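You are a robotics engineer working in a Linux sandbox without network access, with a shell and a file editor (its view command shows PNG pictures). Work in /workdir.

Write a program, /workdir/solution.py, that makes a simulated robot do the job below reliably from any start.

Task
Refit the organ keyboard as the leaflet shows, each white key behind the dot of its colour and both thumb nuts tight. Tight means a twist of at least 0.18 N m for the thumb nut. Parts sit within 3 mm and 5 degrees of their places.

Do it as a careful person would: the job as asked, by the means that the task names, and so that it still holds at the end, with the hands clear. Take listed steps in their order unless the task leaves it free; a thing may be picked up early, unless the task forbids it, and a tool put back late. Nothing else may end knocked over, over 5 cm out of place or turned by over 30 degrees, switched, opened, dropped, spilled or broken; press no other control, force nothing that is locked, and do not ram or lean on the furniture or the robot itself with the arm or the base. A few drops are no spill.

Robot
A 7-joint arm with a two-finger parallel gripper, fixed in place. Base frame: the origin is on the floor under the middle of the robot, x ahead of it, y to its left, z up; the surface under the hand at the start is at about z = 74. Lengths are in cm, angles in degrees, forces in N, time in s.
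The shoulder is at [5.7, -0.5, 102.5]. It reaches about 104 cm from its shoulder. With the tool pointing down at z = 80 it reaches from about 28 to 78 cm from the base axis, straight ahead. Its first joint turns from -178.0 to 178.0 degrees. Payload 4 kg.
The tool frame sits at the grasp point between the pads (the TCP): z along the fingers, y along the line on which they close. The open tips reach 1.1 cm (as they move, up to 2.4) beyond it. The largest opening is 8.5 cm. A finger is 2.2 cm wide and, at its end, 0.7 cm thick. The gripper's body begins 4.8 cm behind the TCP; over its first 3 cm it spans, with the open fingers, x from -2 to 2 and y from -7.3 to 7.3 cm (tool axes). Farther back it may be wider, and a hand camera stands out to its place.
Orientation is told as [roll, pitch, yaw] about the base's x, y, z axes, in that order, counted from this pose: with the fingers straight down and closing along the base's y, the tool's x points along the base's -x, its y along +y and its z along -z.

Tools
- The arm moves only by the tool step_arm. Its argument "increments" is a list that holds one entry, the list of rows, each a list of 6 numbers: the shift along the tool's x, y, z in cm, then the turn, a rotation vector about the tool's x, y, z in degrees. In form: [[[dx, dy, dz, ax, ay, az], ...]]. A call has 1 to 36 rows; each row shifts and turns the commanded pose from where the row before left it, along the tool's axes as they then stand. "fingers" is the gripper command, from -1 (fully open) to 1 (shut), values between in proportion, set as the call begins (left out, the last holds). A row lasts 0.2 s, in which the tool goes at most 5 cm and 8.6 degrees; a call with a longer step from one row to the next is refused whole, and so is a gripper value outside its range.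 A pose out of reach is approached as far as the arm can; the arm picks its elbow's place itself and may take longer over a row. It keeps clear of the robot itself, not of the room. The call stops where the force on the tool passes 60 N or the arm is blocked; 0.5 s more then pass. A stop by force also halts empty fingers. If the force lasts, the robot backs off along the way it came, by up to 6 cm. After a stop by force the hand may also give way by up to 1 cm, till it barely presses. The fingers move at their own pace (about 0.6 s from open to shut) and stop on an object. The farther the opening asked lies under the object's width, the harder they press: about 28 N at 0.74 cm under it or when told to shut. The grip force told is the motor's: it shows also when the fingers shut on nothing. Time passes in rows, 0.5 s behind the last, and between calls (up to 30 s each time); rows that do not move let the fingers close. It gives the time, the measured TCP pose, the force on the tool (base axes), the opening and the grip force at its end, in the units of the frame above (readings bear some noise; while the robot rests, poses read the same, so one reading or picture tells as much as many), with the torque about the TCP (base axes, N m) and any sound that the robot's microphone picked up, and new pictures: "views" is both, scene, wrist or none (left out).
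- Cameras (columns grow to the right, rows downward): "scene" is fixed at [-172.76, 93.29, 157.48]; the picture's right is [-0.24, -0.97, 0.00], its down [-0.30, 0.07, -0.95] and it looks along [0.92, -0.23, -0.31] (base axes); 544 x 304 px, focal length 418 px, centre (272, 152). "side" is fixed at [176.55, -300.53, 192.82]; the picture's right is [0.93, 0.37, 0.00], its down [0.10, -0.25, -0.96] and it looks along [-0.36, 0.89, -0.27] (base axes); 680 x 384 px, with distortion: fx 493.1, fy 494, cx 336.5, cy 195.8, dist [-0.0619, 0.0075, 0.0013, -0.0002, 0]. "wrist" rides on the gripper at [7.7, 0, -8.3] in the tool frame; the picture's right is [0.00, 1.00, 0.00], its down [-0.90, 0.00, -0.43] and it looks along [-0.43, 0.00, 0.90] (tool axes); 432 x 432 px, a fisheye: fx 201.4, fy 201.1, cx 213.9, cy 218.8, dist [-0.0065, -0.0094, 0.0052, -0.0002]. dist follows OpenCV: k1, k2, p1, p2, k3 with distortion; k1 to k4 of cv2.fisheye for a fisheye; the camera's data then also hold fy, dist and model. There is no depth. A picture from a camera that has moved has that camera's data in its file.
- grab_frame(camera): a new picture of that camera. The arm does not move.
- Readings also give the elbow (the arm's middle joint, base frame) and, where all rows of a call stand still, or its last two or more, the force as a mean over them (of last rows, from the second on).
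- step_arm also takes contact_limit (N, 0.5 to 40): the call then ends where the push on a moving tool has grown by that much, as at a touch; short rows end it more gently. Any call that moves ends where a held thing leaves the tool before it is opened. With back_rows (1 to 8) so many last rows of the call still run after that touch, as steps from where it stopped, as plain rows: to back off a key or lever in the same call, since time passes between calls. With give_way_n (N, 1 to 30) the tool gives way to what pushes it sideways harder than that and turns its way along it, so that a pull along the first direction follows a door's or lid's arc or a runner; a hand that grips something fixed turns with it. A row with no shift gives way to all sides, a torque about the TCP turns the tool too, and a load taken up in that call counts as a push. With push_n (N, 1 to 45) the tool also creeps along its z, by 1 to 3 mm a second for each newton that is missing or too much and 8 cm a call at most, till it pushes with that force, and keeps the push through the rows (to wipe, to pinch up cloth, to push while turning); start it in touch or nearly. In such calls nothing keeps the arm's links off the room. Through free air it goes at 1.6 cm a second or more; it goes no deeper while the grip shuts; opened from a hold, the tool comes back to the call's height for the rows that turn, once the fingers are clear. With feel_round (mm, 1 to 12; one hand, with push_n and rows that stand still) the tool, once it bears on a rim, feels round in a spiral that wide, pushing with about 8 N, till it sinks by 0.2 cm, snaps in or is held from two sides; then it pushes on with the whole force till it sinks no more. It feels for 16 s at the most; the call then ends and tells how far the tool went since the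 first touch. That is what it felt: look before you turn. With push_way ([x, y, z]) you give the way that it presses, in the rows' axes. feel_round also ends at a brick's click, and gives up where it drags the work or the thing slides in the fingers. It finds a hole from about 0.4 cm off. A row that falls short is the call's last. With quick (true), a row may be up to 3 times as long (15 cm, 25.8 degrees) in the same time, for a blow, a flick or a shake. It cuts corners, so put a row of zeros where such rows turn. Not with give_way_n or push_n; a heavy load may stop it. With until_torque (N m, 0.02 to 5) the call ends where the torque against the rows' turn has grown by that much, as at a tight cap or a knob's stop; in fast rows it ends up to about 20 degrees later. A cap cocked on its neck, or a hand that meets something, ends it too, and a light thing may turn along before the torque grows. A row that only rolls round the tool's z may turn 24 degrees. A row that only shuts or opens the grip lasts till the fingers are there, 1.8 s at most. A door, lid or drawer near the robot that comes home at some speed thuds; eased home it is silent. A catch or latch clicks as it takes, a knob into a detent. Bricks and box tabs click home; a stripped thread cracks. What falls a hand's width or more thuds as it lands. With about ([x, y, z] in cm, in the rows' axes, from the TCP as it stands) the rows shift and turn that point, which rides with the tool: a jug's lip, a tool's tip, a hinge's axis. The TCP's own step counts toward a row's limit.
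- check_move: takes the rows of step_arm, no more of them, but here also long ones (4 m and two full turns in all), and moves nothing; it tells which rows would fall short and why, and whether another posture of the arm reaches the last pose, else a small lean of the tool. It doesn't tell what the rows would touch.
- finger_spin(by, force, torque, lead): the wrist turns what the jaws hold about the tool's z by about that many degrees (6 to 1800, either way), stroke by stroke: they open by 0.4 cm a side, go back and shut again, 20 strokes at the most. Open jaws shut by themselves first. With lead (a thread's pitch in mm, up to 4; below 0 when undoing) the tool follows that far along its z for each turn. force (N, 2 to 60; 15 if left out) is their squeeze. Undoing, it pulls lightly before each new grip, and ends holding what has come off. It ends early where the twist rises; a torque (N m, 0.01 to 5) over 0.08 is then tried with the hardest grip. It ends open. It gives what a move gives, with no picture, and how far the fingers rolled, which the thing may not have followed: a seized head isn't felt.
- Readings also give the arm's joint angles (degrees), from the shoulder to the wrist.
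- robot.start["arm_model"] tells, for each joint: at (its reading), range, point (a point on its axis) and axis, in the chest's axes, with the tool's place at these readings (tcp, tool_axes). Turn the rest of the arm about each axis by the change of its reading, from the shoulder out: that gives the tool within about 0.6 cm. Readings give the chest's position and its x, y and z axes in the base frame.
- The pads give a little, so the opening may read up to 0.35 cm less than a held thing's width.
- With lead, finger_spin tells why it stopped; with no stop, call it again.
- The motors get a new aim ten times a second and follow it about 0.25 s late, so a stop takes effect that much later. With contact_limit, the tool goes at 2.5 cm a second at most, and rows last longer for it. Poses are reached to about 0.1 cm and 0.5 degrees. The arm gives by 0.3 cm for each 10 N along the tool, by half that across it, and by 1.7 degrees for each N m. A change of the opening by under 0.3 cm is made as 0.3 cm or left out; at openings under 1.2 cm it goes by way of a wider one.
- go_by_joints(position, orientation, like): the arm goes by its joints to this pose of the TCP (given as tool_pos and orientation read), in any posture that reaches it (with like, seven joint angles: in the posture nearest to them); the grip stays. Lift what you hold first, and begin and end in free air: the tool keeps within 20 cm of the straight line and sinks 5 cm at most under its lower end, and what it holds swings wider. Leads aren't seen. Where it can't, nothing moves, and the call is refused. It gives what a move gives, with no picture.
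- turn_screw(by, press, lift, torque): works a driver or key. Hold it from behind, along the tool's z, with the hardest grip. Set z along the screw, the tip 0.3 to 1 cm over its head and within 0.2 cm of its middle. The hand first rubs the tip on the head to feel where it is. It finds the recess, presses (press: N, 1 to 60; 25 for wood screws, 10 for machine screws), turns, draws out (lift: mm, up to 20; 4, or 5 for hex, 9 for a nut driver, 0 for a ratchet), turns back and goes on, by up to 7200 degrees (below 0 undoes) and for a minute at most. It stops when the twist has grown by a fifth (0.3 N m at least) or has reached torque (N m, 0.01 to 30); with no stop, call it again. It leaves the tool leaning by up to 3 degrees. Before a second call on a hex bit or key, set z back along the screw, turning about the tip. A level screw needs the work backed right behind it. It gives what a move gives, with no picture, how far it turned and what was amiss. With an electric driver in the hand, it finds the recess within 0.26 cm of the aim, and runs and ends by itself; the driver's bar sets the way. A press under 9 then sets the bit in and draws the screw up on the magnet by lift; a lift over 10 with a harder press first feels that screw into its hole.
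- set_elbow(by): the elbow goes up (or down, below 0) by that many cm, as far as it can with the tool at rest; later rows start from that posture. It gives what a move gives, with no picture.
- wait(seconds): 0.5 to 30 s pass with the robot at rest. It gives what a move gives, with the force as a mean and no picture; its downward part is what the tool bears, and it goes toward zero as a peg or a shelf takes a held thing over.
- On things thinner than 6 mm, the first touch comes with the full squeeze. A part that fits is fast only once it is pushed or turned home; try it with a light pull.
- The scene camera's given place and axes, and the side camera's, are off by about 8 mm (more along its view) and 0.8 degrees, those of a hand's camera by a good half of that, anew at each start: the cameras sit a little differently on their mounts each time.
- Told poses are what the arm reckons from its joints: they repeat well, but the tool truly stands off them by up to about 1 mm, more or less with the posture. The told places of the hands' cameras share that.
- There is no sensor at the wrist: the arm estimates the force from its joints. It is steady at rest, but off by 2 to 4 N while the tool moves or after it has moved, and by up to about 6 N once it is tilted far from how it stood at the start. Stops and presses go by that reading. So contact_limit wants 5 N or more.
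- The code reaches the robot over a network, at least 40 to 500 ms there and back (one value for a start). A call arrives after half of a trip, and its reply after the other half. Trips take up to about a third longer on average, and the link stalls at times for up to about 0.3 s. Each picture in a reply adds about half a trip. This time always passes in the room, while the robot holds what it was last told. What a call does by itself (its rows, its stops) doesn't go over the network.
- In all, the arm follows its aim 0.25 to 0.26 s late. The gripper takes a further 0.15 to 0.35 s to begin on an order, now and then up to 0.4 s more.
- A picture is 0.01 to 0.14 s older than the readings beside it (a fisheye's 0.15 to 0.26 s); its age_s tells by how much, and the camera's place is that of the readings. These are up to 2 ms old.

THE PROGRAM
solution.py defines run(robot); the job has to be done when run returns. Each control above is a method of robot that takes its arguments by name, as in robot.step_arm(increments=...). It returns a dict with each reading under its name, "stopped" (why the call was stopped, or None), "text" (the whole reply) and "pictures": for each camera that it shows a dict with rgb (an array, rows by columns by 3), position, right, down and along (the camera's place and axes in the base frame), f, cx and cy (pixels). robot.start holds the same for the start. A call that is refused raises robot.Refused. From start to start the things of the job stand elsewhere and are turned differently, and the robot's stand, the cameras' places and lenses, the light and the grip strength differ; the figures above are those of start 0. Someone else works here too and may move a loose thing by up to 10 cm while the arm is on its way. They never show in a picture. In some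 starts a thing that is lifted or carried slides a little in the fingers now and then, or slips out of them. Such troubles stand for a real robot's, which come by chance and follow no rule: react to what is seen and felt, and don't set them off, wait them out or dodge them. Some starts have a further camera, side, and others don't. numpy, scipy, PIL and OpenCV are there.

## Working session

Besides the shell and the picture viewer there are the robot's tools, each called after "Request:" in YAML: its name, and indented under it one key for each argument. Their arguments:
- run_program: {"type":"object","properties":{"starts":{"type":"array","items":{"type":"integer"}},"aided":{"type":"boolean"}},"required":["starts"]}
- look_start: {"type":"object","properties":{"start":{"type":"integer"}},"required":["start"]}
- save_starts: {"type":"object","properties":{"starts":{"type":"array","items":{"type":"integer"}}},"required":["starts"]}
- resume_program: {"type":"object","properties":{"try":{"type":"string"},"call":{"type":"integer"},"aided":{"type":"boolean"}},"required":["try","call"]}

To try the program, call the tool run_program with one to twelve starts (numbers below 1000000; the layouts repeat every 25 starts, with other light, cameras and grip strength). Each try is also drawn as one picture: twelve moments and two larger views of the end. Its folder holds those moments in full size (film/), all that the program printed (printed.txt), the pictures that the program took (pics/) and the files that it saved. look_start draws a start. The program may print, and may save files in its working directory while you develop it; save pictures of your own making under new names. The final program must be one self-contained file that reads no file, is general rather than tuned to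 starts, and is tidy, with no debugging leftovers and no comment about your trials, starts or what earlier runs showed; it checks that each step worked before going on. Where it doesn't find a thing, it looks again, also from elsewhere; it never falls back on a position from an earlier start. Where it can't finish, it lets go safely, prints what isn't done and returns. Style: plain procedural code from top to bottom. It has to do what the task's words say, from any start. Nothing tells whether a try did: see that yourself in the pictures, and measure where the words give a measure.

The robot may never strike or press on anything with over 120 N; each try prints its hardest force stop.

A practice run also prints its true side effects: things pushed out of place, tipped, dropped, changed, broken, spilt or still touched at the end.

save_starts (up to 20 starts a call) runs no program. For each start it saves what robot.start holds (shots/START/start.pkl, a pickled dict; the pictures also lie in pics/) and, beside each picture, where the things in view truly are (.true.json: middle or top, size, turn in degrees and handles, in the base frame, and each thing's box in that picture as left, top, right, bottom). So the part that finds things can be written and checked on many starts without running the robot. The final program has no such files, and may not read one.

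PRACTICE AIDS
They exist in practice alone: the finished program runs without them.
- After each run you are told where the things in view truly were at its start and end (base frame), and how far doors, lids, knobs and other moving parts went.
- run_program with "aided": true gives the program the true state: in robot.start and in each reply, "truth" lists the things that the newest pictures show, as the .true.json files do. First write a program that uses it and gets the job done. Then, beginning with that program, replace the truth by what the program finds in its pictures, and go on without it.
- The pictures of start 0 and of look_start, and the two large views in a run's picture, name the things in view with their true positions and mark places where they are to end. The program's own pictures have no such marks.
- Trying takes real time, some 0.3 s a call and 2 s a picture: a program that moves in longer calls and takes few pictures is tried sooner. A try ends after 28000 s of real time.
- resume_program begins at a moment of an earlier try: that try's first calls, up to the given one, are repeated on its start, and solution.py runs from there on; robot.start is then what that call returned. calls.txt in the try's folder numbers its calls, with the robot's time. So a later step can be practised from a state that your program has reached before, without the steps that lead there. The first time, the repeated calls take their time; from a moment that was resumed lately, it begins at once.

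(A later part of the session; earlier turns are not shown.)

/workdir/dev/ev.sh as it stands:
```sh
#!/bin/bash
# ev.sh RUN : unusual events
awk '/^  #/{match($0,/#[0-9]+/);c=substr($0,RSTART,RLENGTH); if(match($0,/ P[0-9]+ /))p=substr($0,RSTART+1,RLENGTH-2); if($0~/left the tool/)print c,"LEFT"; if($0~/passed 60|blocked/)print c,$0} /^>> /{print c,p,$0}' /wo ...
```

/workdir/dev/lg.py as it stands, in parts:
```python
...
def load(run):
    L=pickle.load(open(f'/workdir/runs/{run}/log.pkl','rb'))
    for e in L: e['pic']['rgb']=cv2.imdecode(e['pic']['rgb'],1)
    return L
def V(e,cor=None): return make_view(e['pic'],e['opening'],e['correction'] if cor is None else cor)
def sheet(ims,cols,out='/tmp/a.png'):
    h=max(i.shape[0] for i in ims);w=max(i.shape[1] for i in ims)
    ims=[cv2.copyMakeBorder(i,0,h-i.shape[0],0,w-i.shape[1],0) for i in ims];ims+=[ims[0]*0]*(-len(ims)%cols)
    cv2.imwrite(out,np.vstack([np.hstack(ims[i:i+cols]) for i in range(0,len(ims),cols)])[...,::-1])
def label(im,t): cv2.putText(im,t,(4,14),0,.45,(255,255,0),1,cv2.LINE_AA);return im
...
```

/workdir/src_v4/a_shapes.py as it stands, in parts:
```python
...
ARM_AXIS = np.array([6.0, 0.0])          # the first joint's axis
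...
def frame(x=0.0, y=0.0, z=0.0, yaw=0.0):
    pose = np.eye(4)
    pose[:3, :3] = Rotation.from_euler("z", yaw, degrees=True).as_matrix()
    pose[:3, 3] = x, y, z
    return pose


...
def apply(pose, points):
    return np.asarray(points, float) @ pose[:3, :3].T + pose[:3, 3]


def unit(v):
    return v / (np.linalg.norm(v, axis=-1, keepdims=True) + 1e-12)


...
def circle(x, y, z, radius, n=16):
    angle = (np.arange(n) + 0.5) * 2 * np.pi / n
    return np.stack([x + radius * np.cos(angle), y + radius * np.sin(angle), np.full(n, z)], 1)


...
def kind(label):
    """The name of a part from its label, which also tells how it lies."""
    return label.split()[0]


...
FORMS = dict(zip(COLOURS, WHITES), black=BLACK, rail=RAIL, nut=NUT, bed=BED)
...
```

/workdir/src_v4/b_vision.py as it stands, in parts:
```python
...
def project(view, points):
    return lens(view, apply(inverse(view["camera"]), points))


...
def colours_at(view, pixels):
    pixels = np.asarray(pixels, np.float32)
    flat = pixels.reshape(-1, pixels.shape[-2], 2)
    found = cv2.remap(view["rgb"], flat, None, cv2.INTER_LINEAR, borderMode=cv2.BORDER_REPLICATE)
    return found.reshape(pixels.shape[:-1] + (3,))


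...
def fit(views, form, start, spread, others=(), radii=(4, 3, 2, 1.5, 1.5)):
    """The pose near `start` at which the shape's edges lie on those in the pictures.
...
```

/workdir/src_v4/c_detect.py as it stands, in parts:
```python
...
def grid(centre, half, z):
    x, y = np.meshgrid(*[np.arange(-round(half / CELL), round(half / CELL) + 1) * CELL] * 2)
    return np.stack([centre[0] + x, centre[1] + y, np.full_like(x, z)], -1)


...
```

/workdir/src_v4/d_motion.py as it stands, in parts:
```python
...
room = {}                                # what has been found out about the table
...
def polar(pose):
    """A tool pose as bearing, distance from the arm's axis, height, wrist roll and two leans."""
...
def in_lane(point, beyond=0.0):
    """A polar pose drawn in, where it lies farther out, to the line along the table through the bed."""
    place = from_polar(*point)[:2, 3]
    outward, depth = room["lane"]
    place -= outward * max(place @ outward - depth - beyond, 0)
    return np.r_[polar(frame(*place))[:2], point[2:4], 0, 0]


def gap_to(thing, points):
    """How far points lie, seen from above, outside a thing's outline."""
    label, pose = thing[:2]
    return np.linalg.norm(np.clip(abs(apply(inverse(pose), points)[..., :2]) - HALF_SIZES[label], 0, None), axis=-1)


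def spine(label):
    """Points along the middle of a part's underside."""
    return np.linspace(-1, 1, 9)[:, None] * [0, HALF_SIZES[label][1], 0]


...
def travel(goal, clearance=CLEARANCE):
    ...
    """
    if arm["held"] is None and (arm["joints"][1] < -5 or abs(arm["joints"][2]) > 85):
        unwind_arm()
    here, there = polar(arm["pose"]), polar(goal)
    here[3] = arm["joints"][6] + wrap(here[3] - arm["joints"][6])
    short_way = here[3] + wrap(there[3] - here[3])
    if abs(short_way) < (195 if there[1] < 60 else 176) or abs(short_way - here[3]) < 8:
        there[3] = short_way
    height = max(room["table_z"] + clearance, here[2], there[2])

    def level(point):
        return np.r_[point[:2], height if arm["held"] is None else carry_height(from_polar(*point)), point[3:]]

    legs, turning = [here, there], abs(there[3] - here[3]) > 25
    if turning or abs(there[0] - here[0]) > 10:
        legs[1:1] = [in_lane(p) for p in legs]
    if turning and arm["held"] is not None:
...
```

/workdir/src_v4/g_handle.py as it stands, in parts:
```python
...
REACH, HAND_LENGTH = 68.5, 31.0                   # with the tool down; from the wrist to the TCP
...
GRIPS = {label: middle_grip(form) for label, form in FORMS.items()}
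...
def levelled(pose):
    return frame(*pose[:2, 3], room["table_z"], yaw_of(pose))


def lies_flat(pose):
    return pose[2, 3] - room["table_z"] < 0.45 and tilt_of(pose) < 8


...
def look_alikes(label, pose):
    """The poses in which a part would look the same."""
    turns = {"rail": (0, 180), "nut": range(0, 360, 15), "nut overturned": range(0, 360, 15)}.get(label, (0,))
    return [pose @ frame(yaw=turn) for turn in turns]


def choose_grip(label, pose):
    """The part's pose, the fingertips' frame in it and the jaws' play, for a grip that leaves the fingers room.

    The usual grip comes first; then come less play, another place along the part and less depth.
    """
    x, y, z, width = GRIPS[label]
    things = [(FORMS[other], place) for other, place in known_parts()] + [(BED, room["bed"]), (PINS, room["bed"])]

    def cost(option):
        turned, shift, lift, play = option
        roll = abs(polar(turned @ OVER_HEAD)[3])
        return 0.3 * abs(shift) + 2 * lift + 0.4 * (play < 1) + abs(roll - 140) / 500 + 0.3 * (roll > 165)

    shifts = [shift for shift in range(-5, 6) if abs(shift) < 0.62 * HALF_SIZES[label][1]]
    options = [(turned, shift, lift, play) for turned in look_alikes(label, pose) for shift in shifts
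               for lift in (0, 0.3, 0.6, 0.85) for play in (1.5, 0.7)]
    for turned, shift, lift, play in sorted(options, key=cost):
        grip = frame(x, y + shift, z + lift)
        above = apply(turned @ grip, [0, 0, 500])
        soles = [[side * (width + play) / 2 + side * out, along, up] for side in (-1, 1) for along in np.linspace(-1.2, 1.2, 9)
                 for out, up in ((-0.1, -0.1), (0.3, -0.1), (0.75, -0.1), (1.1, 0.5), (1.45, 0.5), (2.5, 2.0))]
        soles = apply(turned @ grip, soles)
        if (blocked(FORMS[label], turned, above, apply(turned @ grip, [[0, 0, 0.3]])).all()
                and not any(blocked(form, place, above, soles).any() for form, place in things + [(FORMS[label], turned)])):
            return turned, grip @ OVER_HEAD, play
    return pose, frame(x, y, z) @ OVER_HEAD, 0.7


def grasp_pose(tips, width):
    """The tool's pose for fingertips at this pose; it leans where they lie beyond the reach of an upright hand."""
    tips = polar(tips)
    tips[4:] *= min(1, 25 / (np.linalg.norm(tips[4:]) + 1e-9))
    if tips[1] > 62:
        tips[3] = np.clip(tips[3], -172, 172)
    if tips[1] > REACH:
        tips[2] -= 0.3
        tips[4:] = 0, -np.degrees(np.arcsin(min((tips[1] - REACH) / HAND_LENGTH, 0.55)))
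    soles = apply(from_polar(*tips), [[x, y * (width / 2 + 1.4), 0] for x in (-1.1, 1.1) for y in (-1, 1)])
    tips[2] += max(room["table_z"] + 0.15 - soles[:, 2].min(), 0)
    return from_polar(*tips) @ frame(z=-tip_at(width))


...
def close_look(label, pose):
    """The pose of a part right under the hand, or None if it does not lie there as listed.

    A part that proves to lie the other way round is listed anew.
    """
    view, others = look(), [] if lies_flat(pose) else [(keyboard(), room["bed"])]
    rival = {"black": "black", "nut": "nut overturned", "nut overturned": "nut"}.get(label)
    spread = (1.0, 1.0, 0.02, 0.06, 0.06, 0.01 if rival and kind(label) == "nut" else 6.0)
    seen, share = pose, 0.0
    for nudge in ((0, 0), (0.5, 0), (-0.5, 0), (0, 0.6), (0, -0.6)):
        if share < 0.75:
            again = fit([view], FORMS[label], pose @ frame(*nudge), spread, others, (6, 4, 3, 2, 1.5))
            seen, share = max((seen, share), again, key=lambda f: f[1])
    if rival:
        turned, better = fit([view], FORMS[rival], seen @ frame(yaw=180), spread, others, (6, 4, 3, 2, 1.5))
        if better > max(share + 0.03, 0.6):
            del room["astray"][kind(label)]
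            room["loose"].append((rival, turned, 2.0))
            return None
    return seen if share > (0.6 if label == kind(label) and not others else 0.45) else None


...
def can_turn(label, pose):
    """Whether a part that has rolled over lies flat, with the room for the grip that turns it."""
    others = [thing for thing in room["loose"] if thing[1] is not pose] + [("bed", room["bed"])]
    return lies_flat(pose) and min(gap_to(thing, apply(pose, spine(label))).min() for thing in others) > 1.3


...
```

```bash
cd /workdir && for s in 101 103 104 105 108 121 124; do echo == $s; dev/ev.sh 030_start$s | head -24; done; cat dev/lg.py
```

```text
== 101
#349 P85 PUT
   -> black
== 103
#47 P15 NOT THERE red share 0.13
#47 P15 PICK red False
#55 P18 STRAY red ('red', ([44.16, 14.65, 73.91]), (-49.2), 'tilt 0 share 0.75')
#55 P18 GRIP red [0. 0. 0.] 0.7
   -> red
#382 P92 PUT
   -> black
#430 P101 PUT
   -> black
== 104
#132 P34 NOT THERE green share 0.12
#132 P34 PICK green False
#140 P37 STRAY green ('green', ([13.31, 64.56, 73.82]), (-45.3), 'tilt 0 share 0.92')
   -> green
== 105
#63 LEFT
#65 P20 LOWER red False
#79 P23 STRAY red ('red', ([53.4 , 37.48, 76.48]), (-144.0), 'tilt 1 share 0.88')
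   -> red
#191 P48 NOT THERE blue share 0.04
#191 P48 PICK blue False
#199 P51 STRAY blue ('blue', ([72.94, 8.23, 73.97]), (-48.2), 'tilt 0 share 0.95')
#199 P51 GRIP blue [0. 0. 0.] 0.7
   -> blue
#242 LEFT
#242 P60 LOWER purple False
#250 P63 STRAY purple ('purple overturned', ([34.88, 35.57, 74.83]), (-137.2), 'tilt 13 share 0.88')
#250 P63 GRIP purple overturned [0. 0. 0.] 1.5
#269 P66 PUT
#277 P69 STRAY purple ('purple overturned', ([22.06, 47.82, 73.49]), (-108.0), 'tilt 11 share 0.78')
#277 P69 GRIP purple overturned [0. 0. 0.] 1.5
#287 LEFT
#287 P70 PICK purple overturned False
#296 P73 STRAY purple ('purple overturned', ([22.06, 48.39, 73.4 ]), (-105.1), 'tilt 5 share 0.75')
#314 P74 TURNED purple overturned
#322 P77 STRAY purple ('purple facing left', ([17.1 , 51.17, 73.75]), (-99.3), 'tilt 5 share 0.82')
#340 P78 TURNED purple facing left
#349 P81 STRAY purple ('purple', ([17.46, 51.84, 73.95]), (-102.9), 'tilt 0 share 0.87')
   -> purple
== 108
#67 P20 GRIP orange [ 0. -2. 0.] 1.5
#87 P23 PUT
   -> orange
#125 LEFT
#125 P31 PICK yellow False
#133 P34 STRAY yellow ('yellow', ([42.34, 25.67, 73.87]), (-45.8), 'tilt 0 share 0.73')
   -> yellow
#226 LEFT
#226 P55 LOWER blue False
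#234 P58 STRAY blue ('blue', ([53.26, 10.51, 73.84]), (-62.3), 'tilt 1 share 0.70')
   -> blue
#408 P102 LOWER black False
#415 P103 PUT
   -> black
== 121
#97 P27 GRIP yellow [0. 0. 0.] 0.7
   -> yellow
#146 LEFT
#147 P37 LOWER green False
#161 P40 STRAY green ('green', ([53.77, 4.65, 76.93]), (-81.3), 'tilt 17 share 0.97')
   -> green
#312 LEFT
#312 P73 LOWER black False
#320 P76 STRAY black ('black', ([42.52, 36.99, 73.99]), (-41.0), 'tilt 1 share 0.84')
   -> black
#392 LEFT
#392 P90 LOWER black False
#400 P93 STRAY black ('black facing right', ([ 55.53, -20.31, 73.99]), (-176.6), 'tilt 2 share 0.93')
#419 P94 TURNED black facing right
#428 P97 STRAY black ('black', ([ 53.59, -23.3 , 74.01]), (-12.4), 'tilt 2 share 0.83')
   -> black
#473 LEFT
#473 P106 PICK black False
#485 P109 STRAY black ('black', ([70.4 , 28.26, 73.86]), (-21.9), 'tilt 1 share 0.92')
#504 P112 PUT
   -> black
#658 LEFT
#658 P143 LOWER nut False
#670 P146 STRAY nut ('nut overturned', ([ 60.71, -12.69, 73.87]), (0.8), 'tilt 2 share 0.75')
== 124
#331 P78 PUT
   -> black
#379 P87 PUT
   -> black
#500 P112 PUT
   -> nut
#556 P121 PUT
   -> nut
import sys;sys.path.insert(0,'dev')
from t1 import *
def load(run):
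    L=pickle.load(open(f'/workdir/runs/{run}/log.pkl','rb'))
    for e in L: e['pic']['rgb']=cv2.imdecode(e['pic']['rgb'],1)
    return L
def V(e,cor=None): return make_view(e['pic'],e['opening'],e['correction'] if cor is None else cor)
def sheet(ims,cols,out='/tmp/a.png'):
    h=max(i.shape[0] for i in ims);w=max(i.shape[1] for i in ims)
    ims=[cv2.copyMakeBorder(i,0,h-i.shape[0],0,w-i.shape[1],0) for i in ims];ims+=[ims[0]*0]*(-len(ims)%cols)
    cv2.imwrite(out,np.vstack([np.hstack(ims[i:i+cols]) for i in range(0,len(ims),cols)])[...,::-1])
def label(im,t): cv2.putText(im,t,(4,14),0,.45,(255,255,0),1,cv2.LINE_AA);return im
def show(run,idx,sc=1,cols=4,crop=None):
    L=load(run);sheet([label(draw(V(L[i]),L[i]['fits'] and [(FORMS.get(n,BLACK_TAIL),p,()) for n,p in L[i]['fits']] if sc>1 else [],sc,crop,False),f"P{i} #{L[i]['call']} {L[i]['tag'][-40:]}") for i in idx],cols)
if __name__=='__main__': show(sys.argv[1],eval(sys.argv[2]),**eval('dict(%s)'%(sys.argv[3] if len(sys.argv)>3 else '')))
```

```bash
cd /workdir && awk '/#77[0-9] /,/#781 /' runs/030_start100/trace.txt | sed 's/do_stage\/install\///' | cut -c1-200 | head -16; awk '/#70[3-9] /,/#722 /' runs/030_start100/trace.txt | grep -v swing | sed 's/do_stage\/install\///' | cut -c1-170 | head -24; python3 dev/lg.py 030_start100 "[144,148,152,156,164,185]" "sc=2,cols=3,crop=(110,150,330,370)"
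```

```text
  #770 t=1735 whereabouts/sweep/look P181 p=[10.62 49.81 97.99] pol=[ 85.  50. -90.  -0.   0.] w=8.47 F=[ 1.1 -0.7 -1.9] j3,7=4,-89  
  #771 t=1738 whereabouts/sweep/travel/swing p=[-5.   48.83 98.06] pol=[103.  50. -90.  -0.  -0.] w=8.47 F=[ 1.9 -1.6 -1.2] j3,7=-9,-94  
  #772 t=1739 whereabouts/sweep/look P182 p=[-4.99 48.79 98.1 ] pol=[103.  50. -90.   0.  -0.] w=8.47 F=[ 1.8 -1.5 -1.3] j3,7=-9,-94  
  #773 t=1742 whereabouts/sweep/travel/swing p=[38.99 37.46 97.93] pol=[ 49.  50. -90.  -0.   0.] w=8.47 F=[ 0.4 -0.9 -1.3] j3,7=9,-86  
  #774 t=1743 whereabouts/sweep/look P183 p=[39.   37.51 98.06] pol=[ 49.  50. -90.  -0.   0.] w=8.51 F=[ 0.2 -0.8 -1.1] j3,7=10,-86  
  #775 t=1746 whereabouts/sweep/travel/swing p=[48.98 25.45 97.96] pol=[ 31.  50. -90.   1.  -0.] w=8.47 F=[ 0.7  0.  -1.3] j3,7=15,-83  
  #776 t=1747 whereabouts/sweep/look P184 p=[48.91 25.51 97.99] pol=[ 31.  50. -90.   0.  -0.] w=8.47 F=[ 0.6  0.1 -1.2] j3,7=15,-83  
  #777 t=1749 whereabouts/sweep/travel/swing p=[54.86 10.94 98.01] pol=[ 13.  50. -90.   0.   0.] w=8.47 F=[ 0.5  0.2 -1.1] j3,7=21,-81  
  #778 t=1750 whereabouts/sweep/look P185 p=[54.83 11.03 98.03] pol=[ 13.  50. -90.  -0.   0.] w=8.47 F=[ 0.5  0.2 -1. ] j3,7=21,-81  
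>> PARTS [('nut', 84.3, 39.0, 1.2, 0.4)]
>> GRIP nut [0. 0. 0.] 1.5
  #779 t=1757 pick_up/grasp/set_fingers p=[54.83 11.03 98.02] pol=[ 13.  50. -90.  -0.   0.] w=4.07 F=[ 0.4  0.3 -0.9] j3,7=21,-81  
  #780 t=1765 pick_up/grasp/travel/swing p=[70.45 23.86 97.95] pol=[ 20.  69. 130.  -0.  -0.] w=4.07 F=[ 0.2 -0.5 -0.3] j3,7=-20,129  
>> PICK nut False
  #781 t=1767 whereabouts/find_stray/set_fingers p=[70.45 23.86 97.96] pol=[ 20.  69. 129.  -0.  -0.] w=8.47 F=[ 0.3 -0.6 -0.4] j3,7=-20,129  
  #703 t=1429 pick_up/grasp/set_fingers p=[62.63 25.42 89.08] pol=[  24.   62. -100.    0.   -0.] w=4.07 F=[ 0.6 -0.8 -1.1] j3,7=59,-74  
  #707 t=1438 pick_up/grasp/straighten_arm p=[70.7  42.91 84.31] pol=[  34.   78. -138.   -0.  -19.] w=4.07 F=[ 0.3 -3.7 -0.5] j3,7=27,-126  
  #708 t=1440 pick_up/grasp/move p=[70.64 43.   79.96] pol=[  34.   78. -138.   -0.  -19.] w=4.07 F=[ 0.2 -3.6  0. ] j3,7=26,-125  
  #709 t=1441 pick_up/grasp/close_look/look P168 p=[70.66 43.02 79.99] pol=[  34.   78. -138.   -0.  -19.] w=4.07 F=[ 0.1 -4.  -0.2] j3,7=26,-125  
  #710 t=1442 pick_up/grasp/move p=[70.39 42.44 79.21] pol=[  33.   77. -137.    0.  -19.] w=4.07 F=[ 0.2 -2.9 -1. ] j3,7=25,-123  
  #711 t=1445 pick_up/grasp/move p=[70.81 42.87 77.19] pol=[  33.   78. -137.    0.  -19.] w=4.07 F=[ 0.4 -2.9  0.4] j3,7=25,-124  
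  #712 t=1447 pick_up/grasp/set_fingers p=[70.82 42.86 77.25] pol=[  33.   78. -138.   -0.  -19.] w=2.68 F=[ 0.2 -2.8  1.4] j3,7=25,-124  
  #713 t=1449 pick_up/grasp/move p=[70.83 42.9  80.28] pol=[  33.   78. -138.   -0.  -19.] w=2.68 F=[-0.1 -2.9 -1.5] j3,7=26,-125  
  #714 t=1450 pick_up/look P169 p=[70.81 42.86 80.2 ] pol=[  33.   78. -138.   -0.  -19.] w=2.68 F=[-0.1 -2.9 -1.7] j3,7=26,-125  
>> held nut [  0.05  -0.19  -0.46 -13.76   0.    -0.  ] True share 0.56
>> PICK nut True
  #717 t=1456 put_down/look P170 p=[51.16 20.37 80.65] pol=[  24.   50. -136.   10.  -10.] w=2.68 F=[ 0.6 -1.8 -1.3] j3,7=14,-97  
>> held nut [  0.04  -0.2   -0.46 -13.76   0.    -0.  ] True share 0.20
  #718 t=1458 put_down/lay_down/move p=[51.14 20.51 78.31] pol=[  24.   50. -136.    9.  -10.] w=2.68 F=[ 0.3 -3.1 -0.7] j3,7=12,-95  
  #719 t=1460 put_down/lay_down/move p=[51.11 20.59 77.41] pol=[  25.   50. -136.   10.  -10.] w=2.68 F=[ 0.5 -1.6 -0.5] j3,7=12,-94 stopped in row 10: the force on the t
  #720 t=1462 put_down/lay_down/set_fingers p=[51.1  20.59 77.41] pol=[  25.   50. -136.   10.  -10.] w=3.85 F=[ 0.4 -1.7 -0.8] j3,7=12,-94  
  #721 t=1464 put_down/move p=[50.69 19.64 81.26] pol=[  24.   49. -135.   10.  -10.] w=3.85 F=[ 1.4 -1.6 -1.5] j3,7=15,-97  
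>> PUT
>> GRIP nut [0. 0. 0.] 1.5
  #722 t=1465 pick_up/grasp/set_fingers p=[50.7  19.64 81.27] pol=[  24.   49. -135.   10.  -10.] w=4.11 F=[ 1.3 -1.6 -1.4] j3,7=15,-97  
```

View /tmp/a.png

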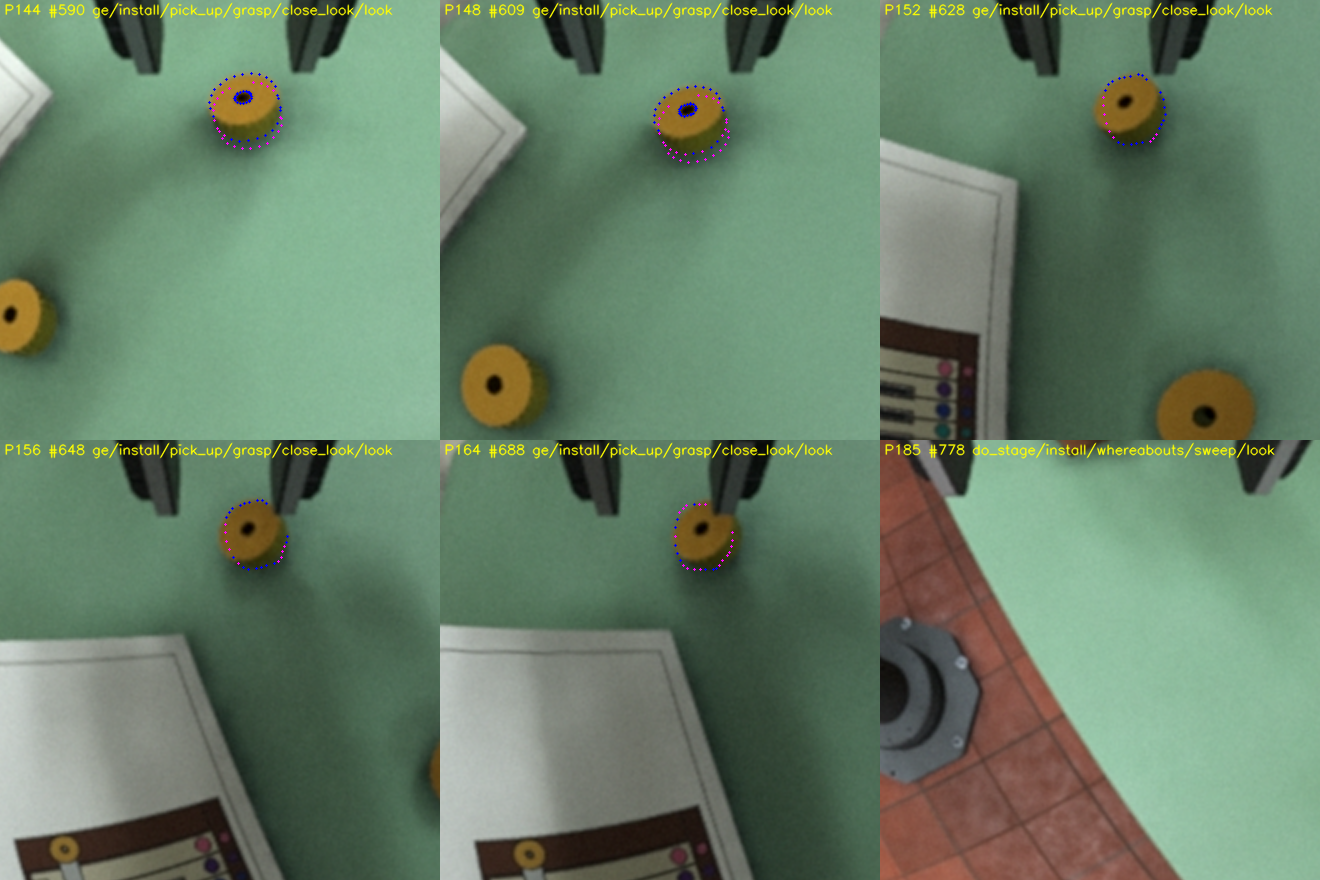

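```bash
cd /workdir && ls shots/0 shots/0/pics; python3 - <<'P'
import json,glob
for f in sorted(glob.glob('shots/0/pics/*.true.json')):
    d=json.load(open(f)); print(f, type(d)); 
    L=d if isinstance(d,list) else d.get('things',d)
    for t in L: print('  ',str(t)[:170]) if 'key' not in str(t.get('name','')) else 0
P
for r in runs/030_* runs/027_* runs/023_* runs/025_*; do grep PARTS $r/trace.txt | head -1 | python3 -c "
import sys,numpy as np
s=sys.stdin.read()
if s:
  L=eval(s[9:]); print('$r'[5:], 'nuts',[round(np.hypot(p[1]-6,p[2])) for p in L if p[0]=='nut'],'blacks',[round(np.hypot(p[1]-6,p[2])) for p in L if p[0]=='black'])"; done
```

```text
shots/0:
pics
start.pkl

shots/0/pics:
000_scene.json
000_scene.png
000_scene.true.json
000_side.json
000_side.png
000_side.true.json
000_wrist.json
000_wrist.png
000_wrist.true.json
shots/0/pics/000_scene.true.json <class 'dict'>
   {'name': 'thumb nut', 'centre': [71.4, 43.2, 74.7], 'size': [2.6, 2.6, 1.5], 'yaw': -16.0, 'tilt': 0, 'foot_top_z': [74.0, 75.5]}
shots/0/pics/000_side.true.json <class 'dict'>
   {'name': 'thumb nut', 'centre': [71.4, 43.2, 74.7], 'size': [2.6, 2.6, 1.5], 'yaw': -16.0, 'tilt': 0, 'foot_top_z': [74.0, 75.5]}
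shots/0/pics/000_wrist.true.json <class 'dict'>
   {'name': 'thumb nut', 'centre': [71.4, 43.2, 74.7], 'size': [2.6, 2.6, 1.5], 'yaw': -16.0, 'tilt': 0, 'foot_top_z': [74.0, 75.5], 'box': [339, 245, 348, 255]}
030_start100 nuts [79, 78] blacks [73, 81, 72, 71, 71]
030_start101 nuts [62, 68] blacks [58, 65, 71, 72, 58]
030_start103 nuts [68, 69] blacks [59, 63, 67, 75, 71]
030_start104 nuts [64, 68] blacks [63, 53, 60, 68, 70]
030_start105 nuts [65, 72] blacks [68, 62, 65, 61, 70]
030_start108 nuts [61, 68] blacks [63, 70, 72, 67, 60]
030_start121 nuts [62, 61] blacks [55, 61, 58, 70, 65]
030_start124 nuts [74, 76] blacks [67, 69, 76, 72, 74]
027_start16 nuts [63, 69] blacks [53, 60, 61, 58, 63]
027_start17 nuts [56, 61] blacks [52, 54, 63, 68, 69]
027_start21 nuts [62, 62] blacks [58, 61, 65, 55, 70]
027_start22 nuts [65, 72] blacks [63, 54, 63, 50, 60]
027_start23 nuts [63, 67] blacks [62, 64, 63, 63, 64]
027_start24 nuts [76, 74] blacks [70, 76, 74]
023_start11 nuts [64, 65] blacks [55, 70, 67, 59, 72]
023_start7 nuts [62, 64] blacks [60, 65, 65, 70, 52]
023_start8 nuts [61, 68] blacks [63, 60, 67, 70, 72]
023_start9 nuts [61, 65] blacks [58, 58, 52, 46, 59]
025_start12 nuts [74, 77] blacks [65, 70, 73, 67, 75]
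025_start13 nuts [69, 73] blacks [69, 71, 61, 71, 62]
025_start14 nuts [72, 72] blacks [62, 68, 66, 72, 76]
025_start15 nuts [63, 64] blacks [59, 57, 59, 54, 48]
```

```bash
cd /workdir && cat src/b_vision.py src/c_detect.py; head -20 dev/t1.py
```

```text
# ---------------------------------------------------------------- the hand camera
# A view holds a picture, the camera's pose and what the gripper hides in it.

MOUNT = twist([7.705, 0, -8.288, 0, -25.58, 0]) @ frame(yaw=90)     # the camera's told place on the tool


def make_view(picture, opening, correction):
    told = np.eye(4)
    axes = np.array([picture["right"], picture["down"], picture["along"]], float).T
    told[:3, :3] = Rotation.from_matrix(axes).as_matrix()
    told[:3, 3] = picture["position"]
    return {"rgb": picture["rgb"].astype(np.float32), "told": told, "camera": told @ correction,
            "tool": told @ inverse(MOUNT), "hand": hand_shape(opening), "dist": np.array(picture["dist"], float),
            "focal": np.array([picture["f"], picture["fy"]]), "centre": np.array([picture["cx"], picture["cy"]])}


def lens(view, points):
    """Pixels of points given in the camera's frame."""
    radius = np.hypot(points[..., 0], points[..., 1]) + 1e-12
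    angle = np.arctan2(radius, points[..., 2])
    bent = angle * np.polyval(np.r_[view["dist"][::-1], 1.0], angle ** 2)
    return points[..., :2] * (bent / radius)[..., None] * view["focal"] + view["centre"]


def project(view, points):
    return lens(view, apply(inverse(view["camera"]), points))


def in_picture(view, pixels, margin=6):
    height, width = view["rgb"].shape[:2]
    return ((np.linalg.norm(pixels - view["centre"], axis=-1) < 0.51 * width - margin)
            & (pixels.min(-1) > margin) & (pixels[..., 0] < width - margin) & (pixels[..., 1] < height - margin))


def colours_at(view, pixels):
    pixels = np.asarray(pixels, np.float32)
    flat = pixels.reshape(-1, pixels.shape[-2], 2)
    found = cv2.remap(view["rgb"], flat, None, cv2.INTER_LINEAR, borderMode=cv2.BORDER_REPLICATE)
    return found.reshape(pixels.shape[:-1] + (3,))


def blocked(form, pose, eye, points, reach=1.0):
    """Which sight lines from the eye pass through a shape, up to `reach` times the way to the points."""
    back = inverse(pose)
    eye = apply(back, eye)
    rays = apply(back, points) - eye
    hit = np.zeros(rays.shape[:-1], bool)
    for s in form["solids"]:
        rate = rays @ s["normals"].T
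        with np.errstate(divide="ignore", invalid="ignore"):
            crossing = (s["offsets"] - s["normals"] @ eye) / rate
        enter = np.where(rate < 0, crossing, 0).max(-1)
        leave = np.where(rate >= 0, crossing, reach).min(-1)
        hit |= enter < np.minimum(leave, reach)
    return hit


def visible_edges(view, form, pose, others=()):
    """The shape's edge points that the view can show, and their outward directions across the sight line."""
    edges, eye = form["edges"], view["camera"][:3, 3]
    sight = apply(inverse(pose), eye) - edges[:, :3]
    facing_a, facing_b = (sight * edges[:, 9:12]).sum(1) > 0, (sight * edges[:, 12:15]).sum(1) > 0
    edges, sight = edges[facing_a != facing_b], sight[facing_a != facing_b]
    across = unit(np.cross(edges[:, 3:6], sight))
    across *= np.sign((across * edges[:, 6:9]).sum(1))[:, None]
    pixel = np.linalg.norm(sight, axis=1, keepdims=True) / view["focal"][0]
    points, outside = apply(pose, edges[:, :3]), apply(pose, edges[:, :3] + 2 * pixel * across)
    inside = apply(pose, edges[:, :3] - 2 * pixel * across)
    shown = in_picture(view, project(view, points)) & ~blocked(form, pose, eye, points, 0.993)
    shown &= ~((edges[:, 19] > 0) & blocked(form, pose, eye, outside, 9.0))
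    shown &= ~blocked(view["hand"], view["tool"], eye, points, 0.99)
    for other, place in others:
        shown &= ~blocked(other, place, eye, outside, 0.99) & ~blocked(other, place, eye, inside, 0.99)
    return edges[shown], across[shown]


def find_edges(view, pose, edges, across, radius):
    """Search the picture across each edge point, within `radius` pixels, for a colour step of the right sign."""
    pixels = project(view, apply(pose, edges[:, :3]))
    along = unit(project(view, apply(pose, edges[:, :3] + 0.01 * edges[:, 3:6])) - pixels)
    normal = along[:, ::-1] * [-1, 1]
    normal *= np.sign((normal * (project(view, apply(pose, edges[:, :3] + 0.01 * across)) - pixels)).sum(1))[:, None]
    offsets = np.arange(-round(3 * radius) - 8, round(3 * radius) + 9) / 3.0
    line = pixels[:, None] + offsets[None, :, None] * normal[:, None]
    profile = sum(colours_at(view, line + shift * along[:, None]) for shift in (-0.7, 0, 0.7)) / 3
    steps, offsets = profile[:, :-4] - profile[:, 4:], offsets[2:-2]
    size = np.clip((steps * unit(edges[:, None, 15:18])).sum(2), 0, None)
    size = np.where(edges[:, 15:18].any(1)[:, None], size, np.linalg.norm(steps, axis=2))
    peak = (size >= np.roll(size, 1, 1)) & (size >= np.roll(size, -1, 1)) & (abs(offsets) <= radius)
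    rank = peak * np.sqrt(size) * np.exp(-0.5 * (offsets / radius) ** 2)
    best = rank.argmax(1)
    strength = size[np.arange(len(best)), best] * rank.any(1)
    mass = np.clip(size - 0.55 * strength[:, None], 0, None) * (abs(offsets - offsets[best][:, None]) < 1.8)
    found = (mass * offsets).sum(1) / (mass.sum(1) + 1e-9)
    weight = edges[:, 18] * np.clip((strength - 6) / 10, 0, 1)
    return pixels + found[:, None] * normal, normal, weight


def fit(views, form, start, spread, others=(), radii=(4, 3, 2, 1.5, 1.5)):
    """The pose near `start` at which the shape's edges lie on those in the pictures.

    `spread` tells how far it may differ from `start`: three shifts and three turns in the
    shape's own axes. Returns the pose and the share of its visible edges that were found.
    """
    spread, change, share = np.asarray(spread, float), np.zeros(6), 0.0
    for radius in radii:
        pose, sights, weight = start @ twist(change), [], np.zeros(0)
        for view in views:
            edges, across = visible_edges(view, form, pose, others)
            if len(edges):
                target, normal, strength = find_edges(view, pose, edges, across, radius)
                sights.append((view, inverse(view["camera"]) @ start, edges[:, :3], target, normal))
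                weight = np.r_[weight, strength]
        if len(weight) < 12:
            return start, 0.0

        def misses(six):
            moved = twist(six)
            return np.concatenate([((lens(view, apply(to_camera @ moved, points)) - target) * normal).sum(1)
                                   for view, to_camera, points, target, normal in sights])

        miss = misses(change)
        slopes = np.stack([(misses(change + 1e-3 * e) - miss) / 1e-3 for e in np.eye(6)], 1)
        for scale in (0.6 * radius, 0.4 * radius, 0.3 * radius, 0.3 * radius):
            trust = (weight / 0.5) ** 2 / (1 + (miss / scale) ** 2)
            change -= np.linalg.solve(slopes.T @ (trust[:, None] * slopes) + np.diag(spread ** -2),
                                      slopes.T @ (trust * miss) + change / spread ** 2)
            miss = misses(change)
        share = float(np.mean((weight > 0.2) / (1 + (miss / 0.8) ** 4)))
    return start @ twist(change), share
# ---------------------------------------------------------------- finding things on the table

CELL = 0.25                                       # of the table maps
ON_TABLE = (1.0, 1.0, 0.1, 0.3, 0.3, 6.0)         # how well a thing's pose is known before it is fitted


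def grid(centre, half, z):
    x, y = np.meshgrid(*[np.arange(-round(half / CELL), round(half / CELL) + 1) * CELL] * 2)
    return np.stack([centre[0] + x, centre[1] + y, np.full_like(x, z)], -1)


def covered(things, view, places):
    """Where, on a grid, shapes lie on the sight line."""
    hit = np.zeros(places[::2, ::2].shape[:2], bool)
    for form, pose in things:
        hit |= blocked(form, pose, view["camera"][:3, 3], places[::2, ::2], 9.0)
    return hit.repeat(2, 0).repeat(2, 1)[:len(places), :len(places)]


def colour_maps(view, places):
    """The picture as a map seen from above: where it shows table, white, black, brass and other things."""
    pixels = project(view, places)
    seen = in_picture(view, pixels, 3) & ~covered([(view["hand"], view["tool"])], view, places)
    rgb = cv2.GaussianBlur(colours_at(view, pixels), (0, 0), 0.5) + 4
    red, green, blue = np.moveaxis(rgb, -1, 0)
    greenish = seen & (green > 1.03 * red) & (green > 1.1 * blue) & (green > 70)
    maps = {"places": places[..., :2], "seen": seen, "table": greenish}
    if greenish.sum() * CELL ** 2 < 100:
        return maps
    table_red, table_green, table_blue = np.median(rgb[greenish], 0)
    tint = np.log(red / green) - np.log(table_red / table_green)
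    maps["table"] = table = seen & (tint < 0.45 * np.log(table_green / table_red)) & (green > 0.42 * table_green)
    around = cv2.blur(np.float32(blue * table), (41, 41)) + 0.01 * table_blue
    around /= cv2.blur(np.float32(table), (41, 41)) + 0.01
    maps["white"] = seen & ~table & (blue > 0.95 * around) & (red < 1.6 * blue)
    maps["black"] = (seen & ~table & (red < 1.5 * green) & (red < 1.9 * blue)) * np.clip(1.4 - rgb.max(-1) / table_green, 0.3, 1)
    maps["brass"] = seen & (red > green) & (green ** 2 > 1.25 * red * blue)
    maps["other"] = seen & ~table
    return maps


def table_map(view, table_z):
    eye = view["camera"][:3, 3]
    return colour_maps(view, grid(eye, min(1.3 * (eye[2] - table_z), 42), table_z + KEY_HEIGHT))


def patches(maps, name, width, length, margin, most):
    """Places and turns at which a patch of this colour and size lies surrounded by table, each with a score."""
    if name not in maps or not maps[name].any():
        return []
    n = len(maps[name])
    size = cv2.getOptimalDFTSize(n + int((length / 2 + 2 * margin) / CELL))
    x, y = np.meshgrid(*[np.float32(np.fft.fftfreq(size) * size * CELL)] * 2)
    own, table, seen = (fft.rfft2(np.float32(maps[k]), (size, size)) for k in (name, "table", "seen"))
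    best, turn = np.zeros((n, n)), np.zeros((n, n))

    def part_of(spectrum, region):
        kernel = fft.rfft2(np.float32(region / region.sum()))
        part, whole = (fft.irfft2(s * kernel, (size, size))[:n, :n] for s in (spectrum, seen))
        return part / np.maximum(whole, 0.8)

    for yaw in [0] if width == length else range(0, 180, 4):
        c, s = np.float32([np.cos(np.radians(yaw)), np.sin(np.radians(yaw))])
        beyond = np.maximum(abs(c * x + s * y) - width / 2, abs(c * y - s * x) - length / 2)
        score = part_of(own, beyond <= 0) * part_of(table, (beyond > margin) & (beyond <= 2 * margin))
        turn[score > best] = yaw
        best = np.maximum(best, score)
    found = []
    while len(found) < most and best.max() > 0.4:
        peak = np.unravel_index(best.argmax(), best.shape)
        c, s = np.cos(np.radians(turn[peak])), np.sin(np.radians(turn[peak]))
        x, y = np.moveaxis(maps["places"] - maps["places"][peak], -1, 0)
        found.append((*maps["places"][peak], turn[peak], best[peak]))
        best[(abs(c * x + s * y) < width / 2 + 1.2) & (abs(c * y - s * x) < 0.6 * length + 1)] = 0
    return found


def hue_misses(colours, white):
    """How unlike each of the eight dot colours a colour is."""
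    own = np.log((np.asarray(colours) + 25) / (np.asarray(white) + 25))
    known = np.log((DOT_RGB + 25) / 280)
    own, known = own - own.mean(-1, keepdims=True), known - known.mean(-1, keepdims=True)
    size = np.log((np.linalg.norm(own, axis=-1, keepdims=True) + 0.05) / (np.linalg.norm(known, axis=-1) + 0.05))
    return np.linalg.norm(unit(own)[..., None, :] - unit(known), axis=-1) + 0.25 * abs(size)


def dot_misses(view, pose):
    """The same for the dot on a white key; a dot that glare has bleached can only be the pink one."""
    ring = project(view, apply(pose, circle(0, -7.55, KEY_HEIGHT, 0.6)))
    if not in_picture(view, ring, 3).all():
        return np.full(8, 9.0)
    dot = np.median(colours_at(view, ring), 0)
    white = np.median(colours_at(view, project(view, apply(pose, circle(0, -5.6, KEY_HEIGHT, 0.4)))), 0)
    if np.ptp(dot / white) < 0.12:
        return np.r_[np.full(7, 9.0), 0.5]
    return hue_misses(dot, white)


def dots_match(view, pose):
    """The number of colours that show where this pose of the bed puts its dots, or those of its keys."""
    rows = ((DOT_Y, DOT_Z), (PIN_Y - WHITE_HOLE_Y - 7.55, FELT_Z + KEY_HEIGHT))
    pixels = project(view, apply(pose, [[[(i - 3.5) * PITCH, y, z] for i in range(8)] for y, z in rows]))
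    misses = np.diagonal(hue_misses(colours_at(view, pixels), [255, 245, 230]), axis1=1, axis2=2)
    return int((in_picture(view, pixels) & (misses < 0.45)).any(0)[2:].sum())


def settle(view, form, start, others=()):
    """Fit a thing that lies on the table, from a rough pose."""
    pose, _ = fit([view], form, start, ON_TABLE, others, (7, 5, 3))
    return fit([view], form, frame(*pose[:2, 3], start[2, 3], yaw_of(pose)), ON_TABLE, others, (3, 2, 1.5))


def white_at(view, starts):
    """Which white key lies at about one of these poses: its name, its pose and a merit."""
    best = (None, None, -9.0)
    for start in starts:
        pose, _ = fit([view], WHITES[1], start, ON_TABLE, (), (7, 5, 3))
        misses = np.min([dot_misses(view, pose @ frame(x)) for x in (-0.45, 0, 0.45)], 0)
        for i in np.argsort(misses)[:4]:
            if misses[i] < 1.0:
                place, share = settle(view, WHITES[i], start @ frame(-shank_x(i)))
                miss = dot_misses(view, place)[i]
                if miss < 0.8 and share > 0.65 and share - 0.3 * miss > best[2]:
                    best = COLOURS[i], place, share - 0.3 * miss
    return best


def black_at(view, starts):
    """The black key at about one of these poses; its merit tells how sure its direction is."""
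    nudges = [frame(x, y) for x in (-0.3, 0.3) for y in (-0.5, 0.5)]
    fits = [max((settle(view, BLACK, start @ nudge) for nudge in nudges), key=lambda f: f[1]) for start in starts]
    (_, lesser), (pose, share) = sorted(fits, key=lambda f: f[1])
    return "black" if share > 0.72 else None, pose, share + 3 * min(share - lesser, 0.15) - 0.45


def rail_holes(view, pose):
    """Whether both of the rail's holes are in view and darker than the bar beside them."""
    points = apply(pose, [[[0, side * y, RAIL_HEIGHT] for side in (-1, 1)] for y in (STUD_X, STUD_X - 1.2)])
    pixels = project(view, points)
    holes, bar = colours_at(view, pixels).sum(-1)
    hidden = blocked(view["hand"], view["tool"], view["camera"][:3, 3], points)
    return in_picture(view, pixels).all() and not hidden.any() and (holes < 0.85 * bar).all()


def both_ways(patch, table_z):
    return [frame(*patch[:2], table_z, patch[2] + turn) for turn in (0, 180)]


def merit_of(view, pose, share):
    """Of two sightings that fit equally well, the nearer counts for more."""
    return share - 0.006 * np.linalg.norm(pose[:3, 3] - view["camera"][:3, 3])


def beds_in(view, table_z, form):
    """Where a view shows the key bed, as (pose, merit)."""
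    starts = [start for patch in patches(table_map(view, table_z), "other", 25.2, 20.7, 1.5, 2) for start in both_ways(patch, table_z)]
    fits = [settle(view, form, settle(view, form, start)[0]) for start in starts]
    return [(pose, merit_of(view, pose, share)) for pose, share in fits if share > 0.45 and dots_match(view, pose) >= 4]


def parts_in(view, table_z):
    """The parts that a view shows lying upright on the table, as (name, pose, merit)."""
    maps = table_map(view, table_z)
    found = [white_at(view, both_ways(patch, table_z)) for patch in patches(maps, "white", 1.2, 17.9, 0.8, 12)]
    found += [black_at(view, both_ways(patch, table_z)) for patch in patches(maps, "black", 1.1, 13.2, 1.2, 7)]
    for patch in patches(maps, "other", 1.4, 24.8, 0.7, 6):
        pose, share = settle(view, RAIL, both_ways(patch, table_z)[0])
        if share > 0.75 and rail_holes(view, pose):
            found.append(("rail", pose, share))
    for patch in patches(maps, "brass", 2.0, 2.0, 1.0, 4):
        pose, share = settle(view, NUT, both_ways(patch, table_z)[0])
        if share > 0.55:
            found.append(("nut", pose, share))
    return [(name, pose, merit_of(view, pose, share)) for name, pose, share in found if name]
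import pickle,sys
import glob
exec(compile(''.join(open(f).read() for f in sorted(glob.glob('/workdir/src/[a-z]_*.py'))),'SRC','exec'))
np.set_printoptions(suppress=True,precision=3,linewidth=170)
def draw(view,items,sc=3,crop=None,hand=True):
    im=cv2.resize(view['rgb'].astype(np.uint8),None,fx=sc,fy=sc,interpolation=cv2.INTER_CUBIC)
    for form,pose,others in items:
        e,a=visible_edges(view,form,pose,others)
        if not len(e): continue
        t,n,w=find_edges(view,pose,e,a,1.5);px=project(view,apply(pose,e[:,:3]))
        for p,q,ww,nn in zip(px,t,w,n):
            ok=ww>.2 and abs((p-q)@nn)<.8
            cv2.circle(im,tuple(np.round((p+.5)*sc-.5).astype(int).tolist()),1,(0,0,255) if ok else (255,0,255),-1)
    if hand:
        g=np.stack(np.meshgrid(np.linspace(-1.6,1.6,300),np.linspace(-1.6,1.9,300)),-1);P=apply(view['camera'],np.concatenate([g,np.ones((300,300,1))],-1)*40)
        b=blocked(view['hand'],view['tool'],view['camera'][:3,3],P).astype(np.uint8);b=b-cv2.erode(b,np.ones((3,3)))
        for p in project(view,P[b>0]): cv2.circle(im,tuple(np.round((p+.5)*sc-.5).astype(int).tolist()),0,(255,255,0),-1)
    im=im[::-1,::-1]
    if crop: im=im[crop[1]*sc:crop[3]*sc,crop[0]*sc:crop[2]*sc]
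    return np.ascontiguousarray(im)
```

```bash
cd /workdir && cat > dev/t11.py <<'P'
import sys;sys.path.insert(0,'dev')
from lg import *
ims=[]
for run in sys.argv[1:]:
    L=load(run); parts=eval([l for l in open(f'runs/{run}/trace.txt') if 'PARTS' in l][0][9:])
    nuts=np.array([p[1:3] for p in parts if p[0]=='nut']); c=nuts.mean(0)
    cor=L[-1]['correction']; vs=[V(e,cor) for e in L[:16] if 'sweep' in e['tag']]
    v=min(vs,key=lambda v:np.linalg.norm(v['camera'][:2,3]-c))
    P=grid(c,20,74.0); im=cv2.resize(colours_at(v,project(v,P)).astype(np.uint8),None,fx=2,fy=2,interpolation=cv2.INTER_CUBIC)
    for n in nuts:
        q=((n-c+20)/.25*2).astype(int); cv2.circle(im,q.tolist(),40,(255,0,0),1); cv2.circle(im,q.tolist(),2,(255,0,0),-1)
        d=unit(n-ARM_AXIS); cv2.line(im,q.tolist(),(q+d*64).astype(int).tolist(),(0,0,255),1)
    ims.append(label(np.ascontiguousarray(im[::-1]),run))
sheet(ims,4)
P
python3 dev/t11.py 030_start100 030_start124 030_start105 030_start103 025_start12 025_start13 025_start14 027_start22
```

```text
(no output)
```

View /tmp/a.png

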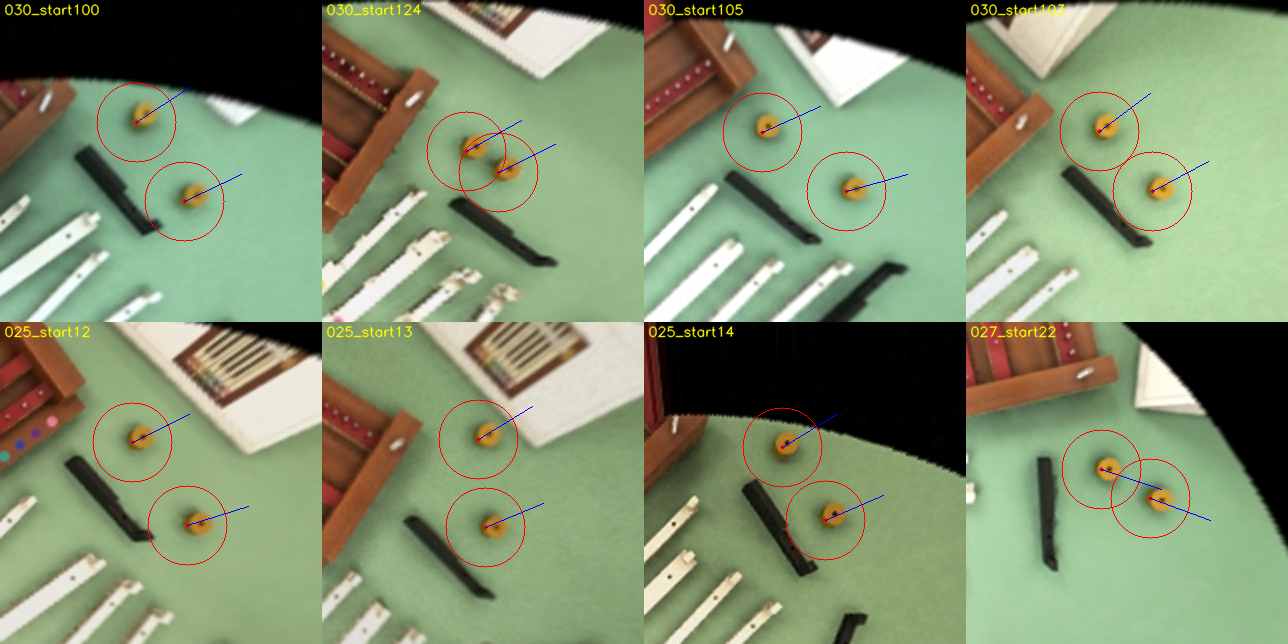

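```bash
cd /workdir && cat dev/ed.py && python3 - <<'P'
def sub(p,a,b):
    s=open(p).read(); assert s.count(a)==1,(a,s.count(a)); open(p,'w').write(s.replace(a,b))
g='src/g_handle.py'; d='src/d_motion.py'
sub(g,'''"nut": range(0, 360, 15), "nut overturned": range(0, 360, 15)}''','''"nut": range(0, 360, 5), "nut overturned": range(0, 360, 5)}''')
sub(g,'''    The usual grip comes first; then come less play, another place along the part and less depth.
    """
    x, y, z, width = GRIPS[label]
''','''    The usual grip comes first; then come less play, another place along the part and less depth.
    A hand that has to lean is rolled so that its jaws stay level, if the part leaves the choice.
    """
    x, y, z, width = GRIPS[label]
    distance = polar(pose)[1]
    easy_roll = 140 if distance < REACH else 170 if distance < REACH + 13 else 0
''')
sub(g,'''abs(roll - 140) / 500 + 0.3 * (roll > 165)''','''abs(roll - easy_roll) / 500 + 0.3 * (roll > max(easy_roll + 2, 165))''')
sub(g,'''HAND_LENGTH, 0.55)''','''HAND_LENGTH, 0.75)''')
sub(g,'''    rival = {"black": "black", "nut": "nut overturned", "nut overturned": "nut"}.get(label)
    spread = (1.0, 1.0, 0.02, 0.06, 0.06, 0.01 if rival and kind(label) == "nut" else 6.0)
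''','''    rival = {"black": "black", "nut": "nut overturned", "nut overturned": "nut", "nut facing left": "nut"}.get(label)
    spread = (1.0, 1.0, 0.02, 0.06, 0.06, 0.01 if label in ("nut", "nut overturned") else 6.0)
''')
sub(g,'''        turned, better = fit([view], FORMS[rival], seen @ frame(yaw=180), spread, others, (6, 4, 3, 2, 1.5))
''','''        start = levelled(seen) if label == "nut facing left" else seen @ frame(yaw=180)
        turned, better = fit([view], FORMS[rival], start, spread, others, (6, 4, 3, 2, 1.5))
''')
sub(g,'''    """Whether a part that has rolled over lies flat, with the room for the grip that turns it."""''','''    """Whether a part that has rolled over lies flat and within easy reach, with the room for the grip that turns it."""''')
sub(g,'''    return lies_flat(pose) and min(gap_to(thing, apply(pose, spine(label))).min() for thing in others) > 1.3''','''    gap = min(gap_to(thing, apply(pose, spine(label))).min() for thing in others)
    return lies_flat(pose) and polar(pose)[1] < REACH + 2 and gap > 1.3''')
sub(d,'''    height = max(room["table_z"] + clearance, here[2], there[2])''','''    height = max(room["table_z"] + clearance, min(here[2], room["table_z"] + 15), there[2])''')
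sub(d,'''    return np.r_[polar(frame(*place))[:2], point[2:4], 0, 0]''','''    return np.r_[np.minimum(polar(frame(*place))[:2], [180, 67]), point[2:4], 0, 0]''')
P
cat > dev/t12.py <<'P'
import sys;sys.path.insert(0,'dev')
from lg import *
# replay close_look on logged pictures
import glob
for run in sys.argv[1:]:
    L=load(run)
    for i,e in enumerate(L):
        if 'close_look' in e['tag'] and e['fits'] and e['fits'][0][0].startswith('nut'):
            r,a=pickle.loads(e['snap']); room.update(r)
            lab=e['fits'][0][0]; pose=room['astray'].get('nut')
            if pose is None: continue
            v=V(e); look=lambda: v; n=len(room['loose'])
            out=close_look(lab,pose)
            print(run,i,lab,'->', 'ok' if out is not None else ('relisted '+room['loose'][-1][0] if len(room['loose'])>n else 'none'))
P
python3 dev/t12.py 030_start100 030_start121 029_start21 026_start12 025_start15 | grep -v " nut -> ok"
```

```text
def sub(f, old, new, cnt=1):
    s=open(f).read()
    assert old in s, (f, old)
    open(f,'w').write(s.replace(old,new) if cnt==0 else s.replace(old,new,cnt))
def between(f,a,b,new):
    s=open(f).read(); i=s.index(a); j=s.index(b,i) if b else len(s)
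    open(f,'w').write(s[:i]+new+s[j:])
import glob
def F(c): return glob.glob(f'/workdir/src/{c}_*.py')[0]Traceback (most recent call last):
  File "/workdir/dev/t12.py", line 13, in <module>
    out=close_look(lab,pose)
  File "SRC", line 1206, in close_look
  File "SRC", line 623, in look
  File "SRC", line 618, in step
KeyError: 'robot'
```

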